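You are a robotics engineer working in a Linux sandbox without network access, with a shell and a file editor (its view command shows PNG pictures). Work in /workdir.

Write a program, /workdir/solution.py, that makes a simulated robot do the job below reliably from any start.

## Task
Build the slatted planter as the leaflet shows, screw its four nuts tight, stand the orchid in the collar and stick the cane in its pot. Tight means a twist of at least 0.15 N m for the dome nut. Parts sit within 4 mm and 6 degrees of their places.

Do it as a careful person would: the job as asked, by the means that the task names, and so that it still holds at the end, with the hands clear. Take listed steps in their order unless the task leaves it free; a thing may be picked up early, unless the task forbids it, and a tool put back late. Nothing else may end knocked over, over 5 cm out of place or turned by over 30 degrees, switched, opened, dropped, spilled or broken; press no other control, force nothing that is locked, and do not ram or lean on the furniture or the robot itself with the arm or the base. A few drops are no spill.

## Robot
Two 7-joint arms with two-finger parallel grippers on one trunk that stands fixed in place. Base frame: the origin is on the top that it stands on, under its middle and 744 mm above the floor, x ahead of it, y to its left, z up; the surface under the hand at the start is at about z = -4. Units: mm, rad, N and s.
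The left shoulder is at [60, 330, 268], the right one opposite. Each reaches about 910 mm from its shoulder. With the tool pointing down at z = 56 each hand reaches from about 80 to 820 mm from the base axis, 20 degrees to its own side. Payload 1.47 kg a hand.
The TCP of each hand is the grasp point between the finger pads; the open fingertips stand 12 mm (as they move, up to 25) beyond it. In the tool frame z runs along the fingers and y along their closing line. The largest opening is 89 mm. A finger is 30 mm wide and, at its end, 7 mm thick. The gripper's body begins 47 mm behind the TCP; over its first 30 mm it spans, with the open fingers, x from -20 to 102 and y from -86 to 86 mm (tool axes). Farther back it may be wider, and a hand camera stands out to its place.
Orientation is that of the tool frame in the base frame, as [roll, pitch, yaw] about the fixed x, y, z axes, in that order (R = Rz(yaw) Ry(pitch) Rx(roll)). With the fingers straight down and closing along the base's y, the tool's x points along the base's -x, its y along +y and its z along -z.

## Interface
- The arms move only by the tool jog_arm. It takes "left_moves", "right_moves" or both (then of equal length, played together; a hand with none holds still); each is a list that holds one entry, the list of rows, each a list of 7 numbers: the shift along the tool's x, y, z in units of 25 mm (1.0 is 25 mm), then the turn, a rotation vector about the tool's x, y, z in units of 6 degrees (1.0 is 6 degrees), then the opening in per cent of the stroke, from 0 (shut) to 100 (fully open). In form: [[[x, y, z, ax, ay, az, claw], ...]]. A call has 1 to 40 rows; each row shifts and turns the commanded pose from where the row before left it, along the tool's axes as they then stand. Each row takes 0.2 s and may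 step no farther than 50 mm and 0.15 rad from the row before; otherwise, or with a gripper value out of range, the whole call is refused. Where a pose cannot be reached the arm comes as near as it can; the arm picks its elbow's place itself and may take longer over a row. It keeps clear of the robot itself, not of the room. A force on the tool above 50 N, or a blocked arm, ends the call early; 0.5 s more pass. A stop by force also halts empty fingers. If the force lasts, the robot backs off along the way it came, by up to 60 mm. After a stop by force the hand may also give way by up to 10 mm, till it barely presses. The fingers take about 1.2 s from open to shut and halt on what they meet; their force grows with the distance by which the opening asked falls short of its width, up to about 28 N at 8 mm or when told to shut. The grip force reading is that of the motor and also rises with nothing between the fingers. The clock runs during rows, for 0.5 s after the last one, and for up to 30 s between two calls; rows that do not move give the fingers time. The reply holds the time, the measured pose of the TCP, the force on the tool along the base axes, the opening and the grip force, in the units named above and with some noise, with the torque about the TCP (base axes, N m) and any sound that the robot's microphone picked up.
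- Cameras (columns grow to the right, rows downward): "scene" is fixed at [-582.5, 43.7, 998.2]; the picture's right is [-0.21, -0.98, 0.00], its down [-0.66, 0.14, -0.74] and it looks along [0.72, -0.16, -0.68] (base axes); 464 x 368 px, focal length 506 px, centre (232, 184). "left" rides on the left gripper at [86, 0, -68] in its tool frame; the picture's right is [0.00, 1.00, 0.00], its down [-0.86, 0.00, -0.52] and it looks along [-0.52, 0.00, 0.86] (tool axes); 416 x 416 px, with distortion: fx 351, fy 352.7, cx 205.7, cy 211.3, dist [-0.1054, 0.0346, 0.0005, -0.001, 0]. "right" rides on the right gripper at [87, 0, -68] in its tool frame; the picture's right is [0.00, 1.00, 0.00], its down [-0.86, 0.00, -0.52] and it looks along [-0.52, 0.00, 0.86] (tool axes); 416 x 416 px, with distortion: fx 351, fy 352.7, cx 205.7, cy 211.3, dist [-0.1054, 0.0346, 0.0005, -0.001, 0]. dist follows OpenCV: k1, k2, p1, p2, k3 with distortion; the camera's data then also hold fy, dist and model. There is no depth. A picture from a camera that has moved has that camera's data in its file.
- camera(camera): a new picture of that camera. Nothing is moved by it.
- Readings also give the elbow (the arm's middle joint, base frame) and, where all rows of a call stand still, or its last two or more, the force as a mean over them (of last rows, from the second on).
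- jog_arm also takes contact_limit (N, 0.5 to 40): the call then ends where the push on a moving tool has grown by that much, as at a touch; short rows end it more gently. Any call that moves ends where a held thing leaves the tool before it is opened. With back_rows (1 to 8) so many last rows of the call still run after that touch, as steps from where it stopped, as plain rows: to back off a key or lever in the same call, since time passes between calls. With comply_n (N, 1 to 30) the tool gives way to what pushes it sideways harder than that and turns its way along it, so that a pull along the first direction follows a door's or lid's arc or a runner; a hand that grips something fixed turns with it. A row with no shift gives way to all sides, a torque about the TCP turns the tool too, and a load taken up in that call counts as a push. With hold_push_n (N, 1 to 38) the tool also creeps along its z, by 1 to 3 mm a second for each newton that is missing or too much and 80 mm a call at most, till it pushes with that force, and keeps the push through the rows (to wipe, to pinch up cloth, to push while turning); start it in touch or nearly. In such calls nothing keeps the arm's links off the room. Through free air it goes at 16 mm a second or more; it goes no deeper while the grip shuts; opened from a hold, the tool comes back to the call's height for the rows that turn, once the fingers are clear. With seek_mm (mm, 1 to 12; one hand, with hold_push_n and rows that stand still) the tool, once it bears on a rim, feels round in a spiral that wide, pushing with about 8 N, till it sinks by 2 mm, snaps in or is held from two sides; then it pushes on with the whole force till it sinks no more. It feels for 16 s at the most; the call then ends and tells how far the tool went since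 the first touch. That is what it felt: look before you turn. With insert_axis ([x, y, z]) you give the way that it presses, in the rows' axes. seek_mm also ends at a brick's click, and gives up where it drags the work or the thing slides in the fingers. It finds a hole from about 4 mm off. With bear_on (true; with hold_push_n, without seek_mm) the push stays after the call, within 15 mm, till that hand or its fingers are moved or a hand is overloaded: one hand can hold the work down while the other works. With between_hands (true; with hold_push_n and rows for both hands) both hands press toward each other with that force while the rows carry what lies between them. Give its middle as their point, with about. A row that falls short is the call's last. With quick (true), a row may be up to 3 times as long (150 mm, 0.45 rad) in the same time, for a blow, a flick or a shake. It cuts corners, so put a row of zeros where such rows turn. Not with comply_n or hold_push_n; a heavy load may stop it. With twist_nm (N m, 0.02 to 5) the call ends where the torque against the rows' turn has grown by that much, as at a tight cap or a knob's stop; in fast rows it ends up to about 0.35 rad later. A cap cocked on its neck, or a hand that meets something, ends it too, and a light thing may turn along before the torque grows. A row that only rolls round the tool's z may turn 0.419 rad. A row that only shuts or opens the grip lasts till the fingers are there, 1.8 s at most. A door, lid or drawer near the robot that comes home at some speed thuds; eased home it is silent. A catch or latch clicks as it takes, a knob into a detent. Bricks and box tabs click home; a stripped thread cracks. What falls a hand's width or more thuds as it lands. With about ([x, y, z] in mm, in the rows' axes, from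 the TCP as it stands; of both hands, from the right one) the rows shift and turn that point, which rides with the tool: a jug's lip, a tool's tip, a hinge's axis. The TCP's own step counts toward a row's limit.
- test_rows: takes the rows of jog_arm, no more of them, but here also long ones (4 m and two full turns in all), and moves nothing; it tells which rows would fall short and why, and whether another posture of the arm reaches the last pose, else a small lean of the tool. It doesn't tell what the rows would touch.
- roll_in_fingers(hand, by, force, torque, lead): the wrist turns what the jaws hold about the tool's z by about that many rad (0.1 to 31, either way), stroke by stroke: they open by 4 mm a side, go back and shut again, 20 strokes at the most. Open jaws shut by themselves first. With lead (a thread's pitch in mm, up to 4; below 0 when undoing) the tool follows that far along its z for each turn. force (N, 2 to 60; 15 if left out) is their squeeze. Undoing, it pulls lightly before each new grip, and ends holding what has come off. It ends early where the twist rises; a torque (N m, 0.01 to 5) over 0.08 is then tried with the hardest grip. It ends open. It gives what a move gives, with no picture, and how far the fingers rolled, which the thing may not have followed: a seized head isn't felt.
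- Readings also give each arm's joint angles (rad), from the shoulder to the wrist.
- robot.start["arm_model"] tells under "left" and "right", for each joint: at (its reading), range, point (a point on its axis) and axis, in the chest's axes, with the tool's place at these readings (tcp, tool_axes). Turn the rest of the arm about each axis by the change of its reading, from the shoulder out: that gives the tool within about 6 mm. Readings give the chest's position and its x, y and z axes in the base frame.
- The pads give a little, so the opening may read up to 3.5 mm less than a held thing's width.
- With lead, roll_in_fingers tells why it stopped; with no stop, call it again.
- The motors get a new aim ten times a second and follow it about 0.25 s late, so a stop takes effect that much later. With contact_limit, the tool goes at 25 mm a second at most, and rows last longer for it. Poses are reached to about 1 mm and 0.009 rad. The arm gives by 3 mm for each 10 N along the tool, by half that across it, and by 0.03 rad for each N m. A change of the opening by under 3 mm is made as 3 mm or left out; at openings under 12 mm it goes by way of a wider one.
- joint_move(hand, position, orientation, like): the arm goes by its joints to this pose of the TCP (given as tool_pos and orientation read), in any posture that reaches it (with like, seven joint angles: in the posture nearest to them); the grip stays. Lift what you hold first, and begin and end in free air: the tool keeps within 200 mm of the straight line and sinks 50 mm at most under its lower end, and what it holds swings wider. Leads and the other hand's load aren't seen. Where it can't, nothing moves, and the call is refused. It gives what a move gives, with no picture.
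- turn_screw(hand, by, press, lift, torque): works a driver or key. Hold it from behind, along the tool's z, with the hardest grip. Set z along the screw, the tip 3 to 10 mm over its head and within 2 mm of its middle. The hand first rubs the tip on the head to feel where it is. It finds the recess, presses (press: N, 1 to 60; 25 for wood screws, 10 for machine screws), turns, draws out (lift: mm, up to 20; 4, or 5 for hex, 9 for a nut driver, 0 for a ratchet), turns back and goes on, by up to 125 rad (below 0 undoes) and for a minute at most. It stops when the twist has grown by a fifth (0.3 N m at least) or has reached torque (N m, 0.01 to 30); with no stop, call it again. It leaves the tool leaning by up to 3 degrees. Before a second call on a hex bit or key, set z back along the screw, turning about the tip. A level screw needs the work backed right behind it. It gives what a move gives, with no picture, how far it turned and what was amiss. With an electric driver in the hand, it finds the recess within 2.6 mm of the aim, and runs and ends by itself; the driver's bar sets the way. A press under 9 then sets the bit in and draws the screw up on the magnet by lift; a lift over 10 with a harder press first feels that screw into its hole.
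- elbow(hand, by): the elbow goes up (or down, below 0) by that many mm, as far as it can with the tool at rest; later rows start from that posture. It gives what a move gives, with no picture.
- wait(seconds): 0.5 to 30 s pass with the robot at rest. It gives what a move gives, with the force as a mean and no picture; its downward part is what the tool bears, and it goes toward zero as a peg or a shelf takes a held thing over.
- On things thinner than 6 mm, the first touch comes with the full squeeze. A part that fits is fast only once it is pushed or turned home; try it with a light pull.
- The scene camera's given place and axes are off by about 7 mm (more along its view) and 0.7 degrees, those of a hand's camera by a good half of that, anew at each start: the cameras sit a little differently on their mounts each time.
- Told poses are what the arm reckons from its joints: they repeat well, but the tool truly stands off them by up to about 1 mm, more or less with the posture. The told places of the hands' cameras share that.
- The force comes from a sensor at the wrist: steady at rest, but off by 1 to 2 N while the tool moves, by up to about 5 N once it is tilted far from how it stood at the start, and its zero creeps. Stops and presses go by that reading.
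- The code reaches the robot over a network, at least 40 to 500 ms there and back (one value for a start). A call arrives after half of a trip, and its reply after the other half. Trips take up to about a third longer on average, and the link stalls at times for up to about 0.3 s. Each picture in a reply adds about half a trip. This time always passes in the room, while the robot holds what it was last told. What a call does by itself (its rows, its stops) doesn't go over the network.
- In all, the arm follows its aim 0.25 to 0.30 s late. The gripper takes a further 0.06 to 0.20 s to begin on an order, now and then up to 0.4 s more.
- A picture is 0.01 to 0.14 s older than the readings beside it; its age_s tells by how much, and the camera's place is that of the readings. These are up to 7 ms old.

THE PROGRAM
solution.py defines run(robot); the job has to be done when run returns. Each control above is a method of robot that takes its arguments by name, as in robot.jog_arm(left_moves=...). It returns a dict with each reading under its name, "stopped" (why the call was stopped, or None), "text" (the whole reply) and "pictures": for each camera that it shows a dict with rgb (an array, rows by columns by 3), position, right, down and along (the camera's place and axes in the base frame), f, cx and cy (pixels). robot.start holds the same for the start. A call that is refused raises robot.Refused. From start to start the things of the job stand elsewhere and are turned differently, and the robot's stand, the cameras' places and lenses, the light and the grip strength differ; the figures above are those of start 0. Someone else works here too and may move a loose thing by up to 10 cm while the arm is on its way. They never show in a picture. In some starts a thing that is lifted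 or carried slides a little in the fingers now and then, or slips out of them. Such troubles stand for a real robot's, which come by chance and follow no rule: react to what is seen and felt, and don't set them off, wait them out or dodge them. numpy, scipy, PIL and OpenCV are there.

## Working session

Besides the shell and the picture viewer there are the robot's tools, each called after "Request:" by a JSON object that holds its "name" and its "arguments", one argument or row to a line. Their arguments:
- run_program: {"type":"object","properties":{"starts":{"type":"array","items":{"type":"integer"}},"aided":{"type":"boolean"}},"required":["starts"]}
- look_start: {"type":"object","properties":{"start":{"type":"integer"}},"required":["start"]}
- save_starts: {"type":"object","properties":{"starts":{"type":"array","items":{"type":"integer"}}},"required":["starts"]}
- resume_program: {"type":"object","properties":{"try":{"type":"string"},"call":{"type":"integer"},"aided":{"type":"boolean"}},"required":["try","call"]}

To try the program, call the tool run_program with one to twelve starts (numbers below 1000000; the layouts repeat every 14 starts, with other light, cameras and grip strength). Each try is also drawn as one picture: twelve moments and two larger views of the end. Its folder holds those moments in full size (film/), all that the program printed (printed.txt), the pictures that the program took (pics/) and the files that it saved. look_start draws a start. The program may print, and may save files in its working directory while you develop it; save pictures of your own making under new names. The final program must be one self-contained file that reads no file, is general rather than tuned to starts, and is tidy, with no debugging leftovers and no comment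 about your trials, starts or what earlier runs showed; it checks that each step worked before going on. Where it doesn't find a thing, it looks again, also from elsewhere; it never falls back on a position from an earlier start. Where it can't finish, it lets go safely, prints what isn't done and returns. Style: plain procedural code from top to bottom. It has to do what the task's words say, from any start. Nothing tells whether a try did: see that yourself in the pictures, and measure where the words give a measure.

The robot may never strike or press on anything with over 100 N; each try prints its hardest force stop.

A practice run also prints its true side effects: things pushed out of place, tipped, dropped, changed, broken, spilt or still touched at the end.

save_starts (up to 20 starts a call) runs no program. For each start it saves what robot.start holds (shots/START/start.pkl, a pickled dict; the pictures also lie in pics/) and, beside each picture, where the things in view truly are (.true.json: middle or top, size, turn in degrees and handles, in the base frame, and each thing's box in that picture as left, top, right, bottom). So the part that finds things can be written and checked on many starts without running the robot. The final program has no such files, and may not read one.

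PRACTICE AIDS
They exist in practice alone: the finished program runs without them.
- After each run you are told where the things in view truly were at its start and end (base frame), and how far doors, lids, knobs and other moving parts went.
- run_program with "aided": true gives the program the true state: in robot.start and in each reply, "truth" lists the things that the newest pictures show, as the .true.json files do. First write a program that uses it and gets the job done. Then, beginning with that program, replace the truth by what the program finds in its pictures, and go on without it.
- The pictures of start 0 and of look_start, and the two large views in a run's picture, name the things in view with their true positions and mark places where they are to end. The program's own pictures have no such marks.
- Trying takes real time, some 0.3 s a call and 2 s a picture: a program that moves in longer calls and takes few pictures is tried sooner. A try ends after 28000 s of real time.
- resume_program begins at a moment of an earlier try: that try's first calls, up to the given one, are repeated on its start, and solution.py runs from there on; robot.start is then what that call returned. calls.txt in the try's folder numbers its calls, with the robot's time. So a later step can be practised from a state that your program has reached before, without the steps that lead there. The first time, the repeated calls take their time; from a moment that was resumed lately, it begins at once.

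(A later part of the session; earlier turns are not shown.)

```bash
cd /workdir && ls && ls runs | tail -15 && cat dev/tr.sh && wc -l src/*.py
```

```text
dev
pics
runs
shots
solution.py
src
src_bak1
src_bak2
src_bak3
start0
017_start22
018_start23
019_start23
020_start26
020_start27
020_start28
020_start29
020_start31
020_start32
020_start34
020_start35
020_start36
020_start37
020_start38
020_start39
for d in /workdir/runs/$1_start*; do echo "== $d"; grep -E '^STEP|Trouble|CRASH|Error|REFUSED|Not done|^END|sound' $d/printed.txt | awk '/^STEP/{s=$2" c"$(NF-2);next}{print "  ["s"] "$0}' | cut -c1-${2:-230}; done
  307 src/p1_geometry.py
  205 src/p2_seeing.py
  129 src/p3_fitting.py
  219 src/p4_moving.py
  255 src/p5_survey.py
  258 src/p6_handling.py
  321 src/p7_job.py
 1694 total
```

```bash
cd /workdir && bash dev/tr.sh 020 170
```

```text
== /workdir/runs/020_start26
  [14 c493] Trouble with a nut: the nut does not show in the fingers
  [16 c662] END real 6009s calls 687
== /workdir/runs/020_start27
  [11 c286] Trouble with a nut: the nut does not go into its place
  [11 c355] Trouble with a nut: the nut does not show in the fingers
  [11 c355] Trouble with a nut: stopped (right hand): the force on the tool passed its limit at 62 N (the readings are from after the stop); the commanded pose is now the
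  [11 c463] Trouble with a nut: the frame is not where it was seen
  [11 c463] Trouble with clearing the hands: stopped (right hand): the held thing left the tool; the commanded pose is now the measured one
  [11 c463] Not done: a nut, a nut, a nut, a nut, the orchid, the cane
  [11 c463] END real 1434s calls 502
== /workdir/runs/020_start28
  [0 c0] Trouble with finding the parts: the views of the frame do not agree
  [0 c60] Trouble with finding the parts: the views of the frame do not agree
  [0 c118] Trouble with finding the parts: the views of the frame do not agree
  [0 c175] Trouble with finding the parts: the views of the frame do not agree
  [0 c175] Not done: finding the parts, a slat of layer 1, a slat of layer 1, a slat of layer 2, a slat of layer 2, a slat of layer 3, a slat of layer 3, a slat of layer 
  [0 c175] END real 712s calls 219
== /workdir/runs/020_start29
  [11 c269] Trouble with a nut: the nut does not show in its place
  [11 c464] Trouble with a nut: stopped in row 6 (right hand): the held thing left the tool; the commanded pose is now the measured one
  [11 c569] Trouble with a nut: the nut does not go into its place
  [11 c730] Trouble with a nut: the nut does not go into its place
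  [11 c730] Not done: a nut, a nut, a nut, a nut, the orchid, the cane
  [11 c730] END real 3827s calls 801
== /workdir/runs/020_start31
  [8 c214]   REFUSED joint_move {'hand': 'right', 'position': array([ 451.67, -210.04,  280.  ]), 'orientation': array([-3.14, -0.7 ,  3.05]), 'like': array([-0.32,  0.41
  [8 c214] Trouble with a slat of layer 4: the frame is not where it was seen
  [8 c356] Trouble with a slat of layer 4: the frame is not where it was seen
  [8 c473] Trouble with a slat of layer 4: stopped (right hand): the held thing left the tool; the commanded pose is now the measured one
  [8 c585] Trouble with a slat of layer 4: no slat is within reach
  [8 c585] Not done: a slat of layer 4, a slat of layer 5, a slat of layer 5, a nut, a nut, a nut, a nut, the orchid, the cane
  [8 c585] END real 1842s calls 586
== /workdir/runs/020_start32
  [10 c271]   REFUSED joint_move {'hand': 'right', 'position': array([684.37,  49.51, 328.48]), 'orientation': array([2.07, 0.35, 2.02]), 'like': array([ 0.46,  0.38,  0.
  [10 c271]   REFUSED joint_move {'hand': 'right', 'position': array([684.37,  49.51, 328.48]), 'orientation': array([2.07, 0.35, 2.02]), 'like': array([ 0.46,  0.38,  0.
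  [12 c380] Trouble with a nut: the arm fell short
  [15 c664]   REFUSED joint_move {'hand': 'left', 'position': array([652.42, 170.5 , 280.  ]), 'orientation': array([ 3.14, -1.13, -0.95]), 'like': array([-0.24,  0.15,  
  [16 c703] Trouble with the cane: the cane does not show in the fingers
  [16 c778] Trouble with the cane: the cane is not where it was seen
  [16 c799] Trouble with the cane: the cane is not where it was seen
  [16 c859] Trouble with the cane: the cane is not where it was seen
  [16 c859] Not done: the cane
  [16 c859] END real 6495s calls 873
== /workdir/runs/020_start34
  [0 c0] Trouble with finding the parts: the views of the frame do not agree
  [0 c44] Trouble with finding the parts: the left camera did not see the table
  [0 c48] Trouble with finding the parts: the views of the frame do not agree
  [0 c92] Trouble with finding the parts: the left camera did not see the table
  [0 c92] Not done: finding the parts, a slat of layer 1, a slat of layer 1, a slat of layer 2, a slat of layer 2, a slat of layer 3, a slat of layer 3, a slat of layer 4
  [0 c92] END real 345s calls 96
== /workdir/runs/020_start35
  [12 c401]   REFUSED joint_move {'hand': 'left', 'position': array([466.  , 258.  , 103.72]), 'orientation': array([ 3.14, -0.  ,  0.  ]), 'like': array([ 0.18,  0.01, -
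  [16 c629] END real 5951s calls 652
== /workdir/runs/020_start36
  [8 c212]   REFUSED joint_move {'hand': 'right', 'position': array([432.45, -91.16, 153.48]), 'orientation': array([-3.14, -0.26, -0.39]), 'like': array([ 0.7 , -0.07, -
  [8 c212]   REFUSED joint_move {'hand': 'right', 'position': array([513.41, -40.87, 251.16]), 'orientation': array([ 3.05, -0.78,  0.4 ]), 'like': array([ 0.56, -0.11, -
  [11 c286] Trouble with a nut: the nut does not go into its place
  [11 c342] Trouble with a nut: the nut does not show in the fingers
  [11 c401] Trouble with a nut: the nut does not go into its place
  [11 c474] Trouble with a nut: the nut does not go into its place
  [11 c474] Not done: a nut, a nut, a nut, a nut, the orchid, the cane
  [11 c474] END real 1576s calls 514
== /workdir/runs/020_start37
  [10 c255] Trouble with a slat of layer 5: the frame is not where it was seen
  [11 c337] Trouble with a nut: the nut does not show in the fingers
  [11 c399] Trouble with a nut: the nut does not show in the fingers
  [11 c438] Trouble with a nut: the nut does not go into its place
  [13 c655]   REFUSED joint_move {'hand': 'left', 'position': array([545.7 , 126.32, 381.65]), 'orientation': array([ 2.15, -0.74,  0.51]), 'like': array([ 1.26, -0.49, -
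  [13 c655]   REFUSED joint_move {'hand': 'left', 'position': array([545.7 , 126.32, 381.65]), 'orientation': array([ 2.15, -0.74,  0.51]), 'like': array([ 1.26, -0.49, -
  [16 c839] END real 5974s calls 864
== /workdir/runs/020_start38
  [1 c205] Trouble with a slat of layer 1: there is no room to set the slat down
  [1 c205] Trouble with a slat of layer 1: there is no room to set the slat down
  [1 c205] Trouble with a slat of layer 1: there is no room to set the slat down
  [1 c205] Trouble with a slat of layer 1: there is no room to set the slat down
  [1 c205] Trouble with clearing the hands: there is no room to set the slat down
  [1 c205] Not done: a slat of layer 1, a slat of layer 1, a slat of layer 2, a slat of layer 2, a slat of layer 3, a slat of layer 3, a slat of layer 4, a slat of layer 
  [1 c205] END real 820s calls 216
== /workdir/runs/020_start39
  [11 c285] Trouble with a nut: the nut does not go into its place
  [11 c350] Trouble with a nut: the nut does not go into its place
  [11 c401] Trouble with a nut: the nut does not go into its place
  [13 c624] Trouble with a nut: the nut does not go into its place
  [14 c746] Trouble with a nut: the nut does not show in the fingers
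  [16 c879] END real 7315s calls 903
```

```bash
cd /workdir && cat src/p1_geometry.py src/p2_seeing.py
```

```text
"""Builds the slatted planter, screws its nuts tight and puts in the orchid and its cane.

Lengths are in mm. A pose is a 4 x 4 matrix, in the base frame unless its name says otherwise.
A thing is a dict with a kind and a pose, whose origin is the middle of the thing's underside.
The frame also has parts: the kind of each thing that is fitted to it, with its place on it.
An arm, as a thing to keep clear of, has balls (x, y, z, radius) in place of a pose.
"""
from itertools import product
from types import SimpleNamespace

import cv2
import numpy as np
from numpy.linalg import inv, norm
from scipy.sparse.csgraph import dijkstra
from scipy.spatial.distance import cdist
from scipy.spatial.transform import Rotation

HANDS = ("left", "right")
OTHER = {"left": "right", "right": "left"}
X, Y, Z = 0, 1, 2


# ---------------------------------------------------------------- poses

def wrap(angle):
    return (angle + np.pi) % (2 * np.pi) - np.pi


def ramp(value, low, high):
    return np.clip((value - low) / (high - low), 0, 1)


def turn(axis, angle):
    """Rotation matrices about a coordinate axis, for one angle or for an array of them."""
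    angle = np.asarray(angle, float)
    i, j = (axis + 1) % 3, (axis + 2) % 3
    matrix = np.zeros(angle.shape + (3, 3))
    matrix[..., axis, axis] = 1
    matrix[..., i, i] = matrix[..., j, j] = np.cos(angle)
    matrix[..., j, i] = np.sin(angle)
    matrix[..., i, j] = -np.sin(angle)
    return matrix


def make_pose(position, rotation):
    pose = np.eye(4)
    pose[:3, :3] = rotation
    pose[:3, 3] = position
    return pose


def shift(x=0.0, y=0.0, z=0.0):
    return make_pose((x, y, z), np.eye(3))


def spin(axis, degrees):
    return make_pose((0, 0, 0), turn(axis, np.radians(degrees)))


def step_pose(step):
    """The pose for six numbers: a shift and a rotation vector."""
    return make_pose(step[:3], Rotation.from_rotvec(step[3:]).as_matrix())


def step_between(start, end):
    """The shift and the rotation vector that lead from one pose to another, in the first one's axes."""
    relative = inv(start) @ end
    return np.r_[relative[:3, 3], Rotation.from_matrix(relative[:3, :3]).as_rotvec()]


def apply(pose, points):
    return np.asarray(points) @ pose[:3, :3].T + pose[:3, 3]


def heading(vector):
    return np.degrees(np.arctan2(vector[Y], vector[X]))


def tilt(pose):
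    return np.degrees(np.arccos(np.clip(pose[Z, Z], -1, 1)))


def upright(pose):
    return shift(*pose[:3, 3]) @ spin(Z, heading(pose[:3, X]))


def apart(first, second):
    """The level distance between two poses."""
    return norm(first[:2, 3] - second[:2, 3])


def alike(first, second):
    step = step_between(first, second)
    return norm(step[:3]) < 10 and norm(step[3:]) < 0.12


DOWN = spin(Y, 180)  # the fingers point down and the camera looks toward +x


# ---------------------------------------------------------------- the things

SLAT_HEIGHT = 14
DECK_TOP = 26
ROD_OFFSET = 56
ROD_TIP = 104.5
STACK_TOP = 96
COLLAR_TOP = 36
SOIL_TOP = 96
HOLE_DEPTH = 32
RODS = [(x, y) for x in (-ROD_OFFSET, ROD_OFFSET) for y in (-ROD_OFFSET, ROD_OFFSET)]


def block(x, y, bottom, top, half_x, half_y, corner=0):
    """A solid: middle, half sizes and the radius of its upright corners."""
    return x, y, (bottom + top) / 2, half_x, half_y, (top - bottom) / 2, corner


def post(x, y, bottom, top, radius):
    return block(x, y, bottom, top, radius, radius, radius)


def shoot(*knots):
    """Points along a leaf or a stem in the plant's plane: x, z and half the width."""
    return np.vstack([np.linspace(a, b, int(norm(np.subtract(a, b)) / 5), endpoint=False)
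                      for a, b in zip(knots, knots[1:])] + [knots[-1]])


FLOWERS = [(-25, -3.5, 173), (-45, -3.5, 193), (-72, -3.5, 188)]
STEM = shoot((-12, 98, 2), (-13, 130, 2), (-18, 160, 2))
LEAVES = [shoot((-12, 98, 4), (-30, 106, 11), (-45, 112, 11), (-58, 113, 8), (-66, 110, 3)),
          shoot((13, 100, 4), (28, 110, 10), (42, 117, 11), (55, 119, 8), (62, 116, 3)),
          shoot((12, 100, 3), (19, 120, 7), (27, 135, 8), (36, 141, 6), (42, 136, 3))]
SOLIDS = {kind: np.array(solids, float) for kind, solids in {
    "slat": [block(0, 0, 0, SLAT_HEIGHT, 74, 9)],
    "nut": [post(0, 0, 0, 10, 11.2), post(0, 0, 10, 14, 9.3), post(0, 0, 14, 17, 5.5)],
    "frame": [block(x, 0, 0, 13, 8.8, 73.8) for x in (-ROD_OFFSET, ROD_OFFSET)]
    + [block(0, y, 13, DECK_TOP, 73.8, 8.8) for y in range(-56, 57, 28)]
    + [post(x, y, DECK_TOP, ROD_TIP, 2.7) for x, y in RODS] + [post(0, 0, DECK_TOP, COLLAR_TOP, 27.2)],
    "orchid": [post(0, 0, 0, 40, 22), post(0, 0, 40, 82, 23.6), post(0, 0, 82, 98, 27.5)]
    + [block(x, y, z - high, z + high, wide, 5) for x, y, z in FLOWERS for wide, high in ((13, 7), (7, 13))]
    + [block(x, 0, z - 2.5, z + 2.5, 2.5, half) for x, z, half in np.vstack([STEM, *LEAVES])],
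    "holder": [block(0, 0, 0, 3, 30, 30), block(0, 0, 3, 34, 22, 22)],
    "cane": [post(0, 0, 0, 116, 3.1), post(0, 0, 116, 130, 6.8)],
    "leaflet": [block(97 + 0.29 * z, 0, z - 50, z, 95 - 0.29 * z, 205, 1) for z in range(50, 300, 50)],
    "sheet": [block(0.5, 0, 0, 305, 0.5, 210)],
    "wall": [block(500, 0, -1000, 2000, 500, 3000)],
    "table": [block(0, 0, -1000, 0, 3000, 3000)],
    "trunk": [post(0, 0, 0, 100, 55), block(0, 0, 100, 140, 75, 35), post(0, 0, 140, 1200, 45)]
    + [solid for y in (-330, 330) for solid in (block(60, y, -10, 3, 80, 65), post(60, y, 3, 40, 63))],
}.items()}


def distance_to(solids, points):
    """The distance of points from the nearest of some solids; it is below zero inside."""
    beyond = abs(points[..., None, :] - solids[:, :3]) - solids[:, 3:6]
    x, y, z = beyond[..., X] + solids[:, 6], beyond[..., Y] + solids[:, 6], beyond[..., Z]
    level = np.hypot(np.maximum(x, 0), np.maximum(y, 0)) + np.minimum(np.maximum(x, y), 0) - solids[:, 6]
    return (np.hypot(np.maximum(level, 0), np.maximum(z, 0)) + np.minimum(np.maximum(level, z), 0)).min(-1)


def corners(solids):
    """The eight corners of each solid."""
    return solids[:, None, :3] + solids[:, None, 3:6] * list(product((-1, 1), repeat=3))


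BOUNDS = {kind: ((corners(solids).max((0, 1)) + corners(solids).min((0, 1))) / 2, np.ptp(corners(solids), (0, 1)) / 2)
          for kind, solids in SOLIDS.items()}


def members(things):
    """The things and the parts that are fitted to them."""
    return [*things, *({"kind": kind, "pose": thing["pose"] @ place}
                       for thing in things for kind, place in thing.get("parts", []))]


def gap(balls, things, enough=60.0):
    """The least room between things and a set of balls, or each of many such sets."""
    centres, radii = balls[..., :3].reshape(-1, 3), balls[..., 3].ravel()
    room = np.full(len(radii), enough)
    for thing in members(things):
        if thing["kind"] == "arm":
            room = np.minimum(room, (cdist(centres, thing["balls"][:, :3]) - thing["balls"][:, 3]).min(1) - radii)
            continue
        local = apply(inv(thing["pose"]), centres)
        middle, half = BOUNDS[thing["kind"]]
        x, y, z = (abs(local - middle) - half).T
        near = np.maximum(np.maximum(x, y), z) < radii + room
        if near.any():
            room[near] = np.minimum(room[near], distance_to(SOLIDS[thing["kind"]], local[near]) - radii[near])
    return room.reshape(balls.shape[:-1]).min(-1)


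def moved(pose, balls):
    return np.concatenate([apply(pose, balls[..., :3]), balls[..., 3:]], -1)


def chain(start, end, count):
    return list(np.linspace(start, end, count))


LOAD_BALLS = {kind: np.array(balls) for kind, balls in {
    "slat": chain((-67, 0, 7, 9), (67, 0, 7, 9), 13),
    "nut": [(0, 0, 8, 12)],
    "orchid": chain((0, 0, 18, 26), (0, 0, 85, 29), 4) + chain((-58, 0, 112, 12), (55, 0, 118, 12), 6)
    + [(33, 0, 136, 12)] + [(*flower, 14) for flower in FLOWERS],
    "cane": chain((0, 0, 4, 4), (0, 0, 123, 8), 16),
}.items()}


# ---------------------------------------------------------------- the arms

SHOULDER = {"left": np.array([60.0, 330.0, 268.0]), "right": np.array([60.0, -330.0, 268.0])}
MIRROR = {"left": -1, "right": 1}
JOINT_LOW = np.array([-3.054, -2.024, -3.054, -0.052, -3.054, -1.658, -3.054])
JOINT_HIGH = np.array([3.054, 2.059, 3.054, 3.159, 3.054, 3.106, 3.054])
UPPER_ARM = np.array([52.5, 0.0, 293.0])
FOREARM = np.array([-77.5, 0.0, 342.5])
WRIST = np.array([-76.0, 0.0, 246.8])
LEVERS = np.array([500, 500, 300, 300, 200, 200, 80])  # roughly how far a radian of each joint moves the hand
SWUNG_OUT = np.array([-1.1, -0.44, 0, 1.87, 0, 1.7, 0])
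STROKE = 88.8
SELF_MARGIN = 22  # the robot does not come nearer to itself than this
LINK_BALLS = [np.array(balls, float) for balls in (
    chain((0, 0, -180, 58), (0, 0, -60, 50), 3),
    [(0, 0, 0, 50), (0, 65, 0, 48), (0, 65, 60, 48), (0, 45, 110, 48), (0, 0, 130, 48), (0, 0, 190, 45)],
    [(0, 0, 240, 45), (25, 0, 285, 48), (52, -65, 293, 45)],
    [(-30, -65, 50, 45), (-70, -55, 110, 45)] + chain((-77, -5, 130, 45), (-77, 0, 240, 42), 3),
    [(0, -40, -60, 42), (0, -50, 0, 45), (0, 0, 0, 45)],
    [(-76, 0, 10, 52), (-38, 10, 15, 50), (-76, 0, 55, 42)],
)]


def fingertip(width):
    """How far the fingertips stand beyond the TCP at an opening."""
    return np.sqrt(55**2 - (width / 2 - 8.9) ** 2) - 30


def hand_balls(width):
    """Balls that fill the gripper and its camera, in the tool frame."""
    tip, pad = fingertip(width), width / 2
    swing = np.arcsin((pad - 8.9) / 55) + 0.45
    knuckle = (0, 35 + 51 * np.sin(swing), 51 * np.cos(swing) - 91, 8)
    side = [(x, pad + 3.5, tip - z, 3.7) for x in np.linspace(-12.5, 12.5, 5) for z in range(3, 42, 6)]
    side += chain((-4, pad + 8, tip - 17, 7), (-8, pad + 11, tip - 46, 8), 4)
    side += chain((4, pad + 8, tip - 17, 7), (8, pad + 11, tip - 46, 8), 4)
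    side += chain((0, pad + 18, tip - 52, 12), knuckle, 4) + chain(knuckle, (0, 45, -85, 8), 3)
    side += chain((0, pad + 8, tip - 56, 14), (0, 20, -70, 14), 3)
    side += [(x, y, -55, 8) for x in (-12, 0, 12) for y in range(6, 45, 12)]
    side += [(0, 10, -72, 23), (0, 31, -72, 23), (0, 25, -100, 29), (0, 14, -135, 36)]
    middle = [(0, 0, -175, 46), (92, 0, -84, 20), (-45, 0, -92, 17), (-45, 0, -110, 17)]
    middle += chain((36, 0, -122, 8), (75, 0, -98, 8), 4)
    return np.vstack([side, np.multiply(side, (1, -1, 1, 1)), middle])


def link_frames(hand, joints):
    """Origin and axes of each link from the foot to the tool, for one posture or for many."""
    q = np.asarray(joints) * np.resize((MIRROR[hand], 1), 7)
    shoulder = turn(Z, q[..., 0]) @ turn(Y, q[..., 1])
    upper = shoulder @ turn(Z, q[..., 2])
    fore = upper @ turn(Y, q[..., 3])
    cuff = fore @ turn(Z, q[..., 4])
    flange = cuff @ turn(Y, q[..., 5])
    root = np.broadcast_to(SHOULDER[hand], q.shape[:-1] + (3,))
    elbow = root + upper @ UPPER_ARM
    wrist = elbow + fore @ FOREARM
    return [(root, turn(Z, 0 * q[..., 0])), (root, shoulder), (root, upper), (elbow, fore), (wrist, cuff),
            (wrist, flange), (wrist + flange @ WRIST, flange @ turn(Z, q[..., 6] + np.pi))]


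def arm_balls(hand, joints, tool_balls):
    """Balls that fill an arm, followed by those that ride on its tool, for one posture or for many."""
    links = [balls * (1, MIRROR[hand], 1, 1) for balls in LINK_BALLS] + [tool_balls]
    centres = np.concatenate([origin[..., None, :] + balls[:, :3] @ np.swapaxes(axes, -1, -2)
                              for (origin, axes), balls in zip(link_frames(hand, joints), links)], -2)
    return np.concatenate([centres, np.broadcast_to(np.vstack(links)[:, 3:], centres.shape[:-1] + (1,))], -1)


def postures(hand, tool):
    """The postures that put the tool at a pose, in fine steps of the last joint."""
    reach = -apply(inv(tool), SHOULDER[hand])
    q7 = wrap(np.pi - np.arctan2(reach[Y], reach[X]) + np.radians(np.arange(-180, 180, 1.5)))
    flange = tool[:3, :3] @ turn(Z, -q7 - np.pi)
    span = tool[:3, 3] - flange @ WRIST - SHOULDER[hand]
    length = norm(span, axis=1)
    span /= length[:, None]
    a, b = norm(UPPER_ARM), norm(FOREARM)
    found = []
    with np.errstate(invalid="ignore", divide="ignore"):
        q4 = np.arccos(UPPER_ARM @ FOREARM / a / b) + np.arccos((length**2 - a * a - b * b) / (2 * a * b))
        wrist = UPPER_ARM + turn(Y, q4) @ FOREARM
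        bend = q4 - np.arctan2(wrist[:, X], wrist[:, Z])
        x, _, z = np.einsum("nji,nj->in", flange, span)
        for side in (1, -1):
            q6 = np.arctan2(-x, z) + side * np.arccos(np.cos(bend) / np.hypot(x, z))
            cuff = flange @ turn(Y, -q6)
            seen = np.einsum("nji,nj->in", cuff, span)
            q5 = np.arctan2(seen[Y], -seen[X])
            upper = cuff @ turn(Z, -q5) @ turn(Y, -q4)
            for lean in (1, -1):
                q1 = np.arctan2(lean * upper[:, Y, Z], lean * upper[:, X, Z])
                q2 = lean * np.arccos(upper[:, Z, Z])
                q3 = np.arctan2(lean * upper[:, Z, Y], -lean * upper[:, Z, X])
                found.append(np.column_stack([q1, q2, q3, q4, q5, wrap(q6), q7]))
        q = np.vstack(found) * np.resize((MIRROR[hand], 1), 7)
        return q[np.all((q > JOINT_LOW + 0.03) & (q < JOINT_HIGH - 0.03), axis=1)]


# ---------------------------------------------------------------- pictures

def make_view(picture, hand, mount, robot_balls):
    """A picture prepared for measuring. The mount corrects the told place of the camera."""
    smooth = cv2.GaussianBlur(picture["rgb"].astype(np.float32), (0, 0), 0.7) + 4
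    red, green, blue = np.moveaxis(np.log(smooth), -1, 0)
    r, g, b = np.moveaxis(smooth, -1, 0) / np.sqrt(4 * cv2.GaussianBlur(smooth.mean(2), (0, 0), 12))
    axes = Rotation.from_matrix(np.column_stack([picture["right"], picture["down"], picture["along"]]))
    view = SimpleNamespace(hand=hand, lens=picture, mount=mount, told=make_pose(picture["position"], axes.as_matrix()),
                           colour=np.dstack([green, red - green, green - blue]),
                           contrast=np.dstack([(r + g + b) / 3, 2 * (r - g), g - b]),
                           free=np.ones(green.shape, np.uint8))
    balls = moved(inv(camera_pose(view)), robot_balls)
    balls = balls[(balls[:, Z] > balls[:, 3] + 5) & (norm(balls[:, :2], axis=1) < balls[:, Z] + balls[:, 3])]
    angles = np.arange(0, 2 * np.pi, 0.5)
    circle = np.column_stack([np.cos(angles), np.sin(angles), 0 * angles])
    for ball in balls:
        blank(view.free, to_pixels(view, ball[:3] + circle * (1.15 * ball[3] + 1.5)))
    return view


def camera_pose(view):
    return view.told @ step_pose(view.mount)


def to_pixels(view, points):
    """Where points, given in the camera's frame, show in the picture."""
    lens = view.lens
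    k1, k2, p1, p2, _ = lens["dist"]
    depth = np.maximum(points[..., Z], 1)
    x, y = points[..., X] / depth, points[..., Y] / depth
    r2 = np.minimum(x * x + y * y, 2)
    gain = 1 + k1 * r2 + k2 * r2 * r2
    u = x * gain + 2 * p1 * x * y * (r2 < 2) + p2 * (r2 + 2 * x * x) * (r2 < 2)
    v = y * gain + 2 * p2 * x * y * (r2 < 2) + p1 * (r2 + 2 * y * y) * (r2 < 2)
    return np.stack([u * lens["f"] + lens["cx"], v * lens["fy"] + lens["cy"]], -1)


def project(view, points):
    return to_pixels(view, apply(inv(camera_pose(view)), points))


def sample(image, pixels, how=cv2.INTER_LINEAR):
    """The image's values at a two-dimensional array of pixels; zero outside the image."""
    return cv2.remap(image, np.clip(pixels, -9, 9999).astype(np.float32), None, how)


def blank(mask, pixels):
    cv2.fillConvexPoly(mask, cv2.convexHull(np.round(np.clip(pixels, -1e4, 1e4)).astype(np.int32)), 0)


def shows(view, thing):
    """Whether the middle of a thing lies in the free part of a picture."""
    return sample(view.free, project(view, apply(thing["pose"], [[BOUNDS[thing["kind"]][0]]]))).all()


def unhidden(view, things):
    """The mask of the pixels that show neither the robot nor one of these things."""
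    mask = view.free.copy()
    for thing in members(things):
        for points in apply(inv(camera_pose(view)) @ thing["pose"], corners(SOLIDS[thing["kind"]])):
            if points[:, Z].min() > 10:
                blank(mask, to_pixels(view, points))
    return mask


# ---------------------------------------------------------------- finding things by colour and shape

def likeness(stuff, colour):
    """How much an image looks like a stuff, from 0 to 1. Its colours are differences from the table's."""
    light, red, yellow = np.moveaxis(colour, -1, 0)
    table = ramp(abs(red), 0.1, 0.05) * ramp(abs(yellow), 0.18, 0.11) * ramp(light, -1.1, -0.8)
    wood = ramp(red + 0.4 * yellow, 0.12, 0.24)
    pale = wood * ramp(light - red, -0.85, -0.55)
    if stuff == "print":
        return ramp(cv2.blur(abs(light - cv2.blur(light, (7, 7))), (21, 21)), 0.012, 0.035) * (1 - table)
    if stuff == "edge":
        blurred = cv2.GaussianBlur(colour * np.float32((0.5, 1, 1)), (0, 0), 1.5)
        return ramp(norm(cv2.morphologyEx(blurred, cv2.MORPH_GRADIENT, np.ones((5, 5))), axis=2), 0.03, 0.15)
    return {"table": table, "wood": wood, "pale": pale, "dark": wood - pale,
            "paper": (1 - table) * (1 - wood) * ramp(light, -0.9, -0.4),
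            "brass": ramp(yellow + 0.3 * red, 0.12, 0.26) * ramp(yellow - 0.6 * red, -0.05, 0.05) * ramp(red, 0, 0.08),
            "leaf": ramp(red + 0.2 * light, -0.04, -0.16)}[stuff]


def tint(job, view):
    """A view's colours as differences from the table's, whatever the exposure."""
    colour = view.colour - job.table_colour[view.hand]
    table = (likeness("table", colour) > 0.5) & (view.free > 0)
    return colour - np.float32((np.median(colour[table, 0]) if table.mean() > 0.05 else 0, 0, 0))


def level_map(job, views, masks, stuff, grid, height):
    """How well a stuff at this height over a grid of table points would agree with the views."""
    points = np.dstack([grid, np.broadcast_to(job.table + height, grid.shape[:2])])
    total, weights = np.full(grid.shape[:2], 0.003), np.full(grid.shape[:2], 0.01)
    for view, mask in zip(views, masks):
        local = apply(inv(camera_pose(view)), points).astype(np.float32)
        layers = np.dstack([likeness(stuff, tint(job, view)) * mask, mask])
        seen = sample(layers.astype(np.float32), to_pixels(view, local))
        weight = 500**2 / (local**2).sum(-1)
        total += weight * seen[..., 0]
        weights += weight * seen[..., 1]
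    return (total / weights).astype(np.float32)


def make_grid(centre, reach, cell):
    steps = np.arange(-int(reach / cell), int(reach / cell) + 1) * cell
    return np.dstack(np.meshgrid(centre[X] + steps, centre[Y] + steps, indexing="ij"))


def cue(stuff, weight, height, half_x, half_y, corner=0, middles=((0, 0),), border=None):
    """A stuff that should show in level patches of a thing, or in a border at some distance around them."""
    patch = np.array([block(*middle, -999, 999, half_x, half_y, corner) for middle in middles], float)
    return SimpleNamespace(stuff=stuff, weight=weight, height=height, patch=patch, border=border or (-999, 0))


# For each kind: the headings to try, in degrees, and the cues.
LOOKS = {
    "leaflet": (range(0, 360, 3), [
        cue("table", 0.6, 0, 10, 210, middles=[(-14, 0)]), cue("paper", 0.6, 8, 8, 210, middles=[(10, 0)]),
        cue("table", 0.4, 0, 20, 10, middles=[(10, -224), (10, 224)]),
        *(cue("print", 0.25, z, 6, 190, middles=[(z / 2, 0)]) for z in (45, 115, 185))]),
    "holder": (range(0, 90, 6), [
        cue("wood", 0.5, 2, 30, 30), cue("pale", 0.5, 33, 22, 22), cue("table", 0.7, 0, 30, 30, border=(5, 13))]),
    "orchid": (range(0, 180, 10), [
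        cue("dark", 0.2, 5, 22, 22, 22), cue("dark", 0.2, 50, 24, 24, 24), cue("dark", 0.3, 92, 27, 27, 27),
        cue("leaf", 0.4, 114, 12, 8, middles=[(-43, 0), (43, 0)]), cue("table", 0.2, 0, 27, 27, 27, border=(20, 60))]),
    "slat": (range(0, 180, 3), [
        cue("wood", 0.5, 2, 74, 9), cue("wood", 0.5, 13, 74, 9), cue("table", 0.8, 0, 74, 9, border=(6, 13))]),
    "nut": ([0], [
        cue("brass", 0.5, 3, 11, 11, 11), cue("brass", 0.5, 10, 11, 11, 11),
        cue("table", 0.8, 0, 11, 11, 11, border=(6, 13))]),
}


def fitted(job, kind):
    """The places on the frame that things of a kind have been fitted to."""
    return [place for each, place in job.built if each == kind]


def frame_looks(layers):
    """The headings to try and the cues for the frame with so many layers of slats on it."""
    tops = [cue("pale", 0.45 if layers else 0.9, DECK_TOP, 74, 9, middles=[(0, y) for y in range(-56, 57, 28)])]
    for layer in range(layers):
        height = DECK_TOP + (layer + 1) * SLAT_HEIGHT
        tops.append(cue("pale", 0.45, height, 74, 9, middles=[(0, -56), (0, 56)]) if layer % 2 else
                    cue("dark", 0.45, height, 9, 74, middles=[(-56, 0), (56, 0)]))
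    return range(0, 180, 3), [cue("wood", 0.3, 7, 9, 74, middles=[(-56, 0), (56, 0)]),
                              cue("table", 0.25 if layers else 0.6, 15, 74, 70, border=(9, 20)), *tops[-2:]]


def sightings(job, views, kind, centre, reach, cell, known):
    """Places around a centre where the views show an upright thing of a kind, the likeliest first."""
    headings, cues = frame_looks(len(fitted(job, "slat")) // 2) if kind == "frame" else LOOKS[kind]
    extent = max(norm(corners(c.patch)[..., :2], axis=-1).max() + c.border[1] for c in cues) + cell
    grid, kernel = make_grid(centre, reach + extent, cell), make_grid((0, 0), extent, cell)
    masks = [unhidden(view, known) for view in views]
    maps = [level_map(job, views, masks, c.stuff, grid, c.height) for c in cues]
    best, turned = np.zeros((2,) + grid.shape[:2])
    for degrees in headings:
        score = 1.0
        for c, agreement in zip(cues, maps):
            distance = distance_to(c.patch, kernel @ spin(Z, degrees)[:2, :3])
            share = ramp(np.minimum(distance - c.border[0], c.border[1] - distance), -cell / 2, cell / 2)
            score -= c.weight * (1 - cv2.filter2D(agreement, -1, share / share.sum()))
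        turned[score > best] = degrees
        best = np.maximum(best, score)
    peaks = (best > 0.35) & (best >= cv2.dilate(best, np.ones((5, 5)))) & (norm(grid - centre[:2], axis=2) < reach)
    found = []
    for i, j in sorted(np.argwhere(peaks), key=lambda peak: -best[tuple(peak)]):
        pose = shift(*grid[i, j], job.table) @ spin(Z, turned[i, j])
        if gap(moved(pose, np.array([[0, 0, 12, 6.0]])), found + known) > 0:
            found.append({"kind": kind, "pose": pose, "score": best[i, j]})
    return found


def find_wall(job, views, leaflet):
    """The wall rises from the strongest straight edge behind the leaflet."""
    grid = make_grid((0, 0), 900, 4)
    places = apply(leaflet["pose"], np.dstack([grid, 0 * grid[..., 0]]))[..., :2]
    edges = level_map(job, views, [unhidden(view, [leaflet]) for view in views], "edge", places, 0)
    line = np.linspace((0, -750, 0), (0, 750, 0), 300)[None]
    lines = [spin(Z, degrees) @ shift(depth) for degrees in np.arange(-25, 25.1, 0.5) for depth in range(170, 420, 4)]
    foot = max(lines, key=lambda pose: sample(edges, (apply(pose, line)[..., 1::-1] + 900) / 4).mean())
    return {"kind": "wall", "pose": leaflet["pose"] @ foot}


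def turn_orchid(job, views, orchid, known, leeway):
    """Turns the orchid, by some degrees at the most, to where its leaves agree best with the views.

    Where it may be the wrong way round, its flowers count as well.
    """
    masks = [unhidden(view, known) for view in views]
    poses = [orchid["pose"] @ spin(Z, degrees) for degrees in range(-leeway, leeway, 2)]
    marks = {"leaf": [(x, y * half, z) for x, z, half in np.vstack(LEAVES) if half > 5 for y in (-0.8, 0, 0.8)]}
    if leeway > 90:
        marks["paper"] = [(x + dx, y, z + dz) for x, y, z in FLOWERS for dx in (-7, 0, 7) for dz in (-7, 0, 7)]
    score = 0
    for stuff, points in marks.items():
        points = np.array([apply(pose, points) for pose in poses])
        score += level_map(job, views, masks, stuff, points[..., :2], points[..., Z] - job.table).mean(1)
    orchid["pose"] = poses[np.argmax(sum(np.roll(score, step) for step in (-1, 0, 1)))]
```

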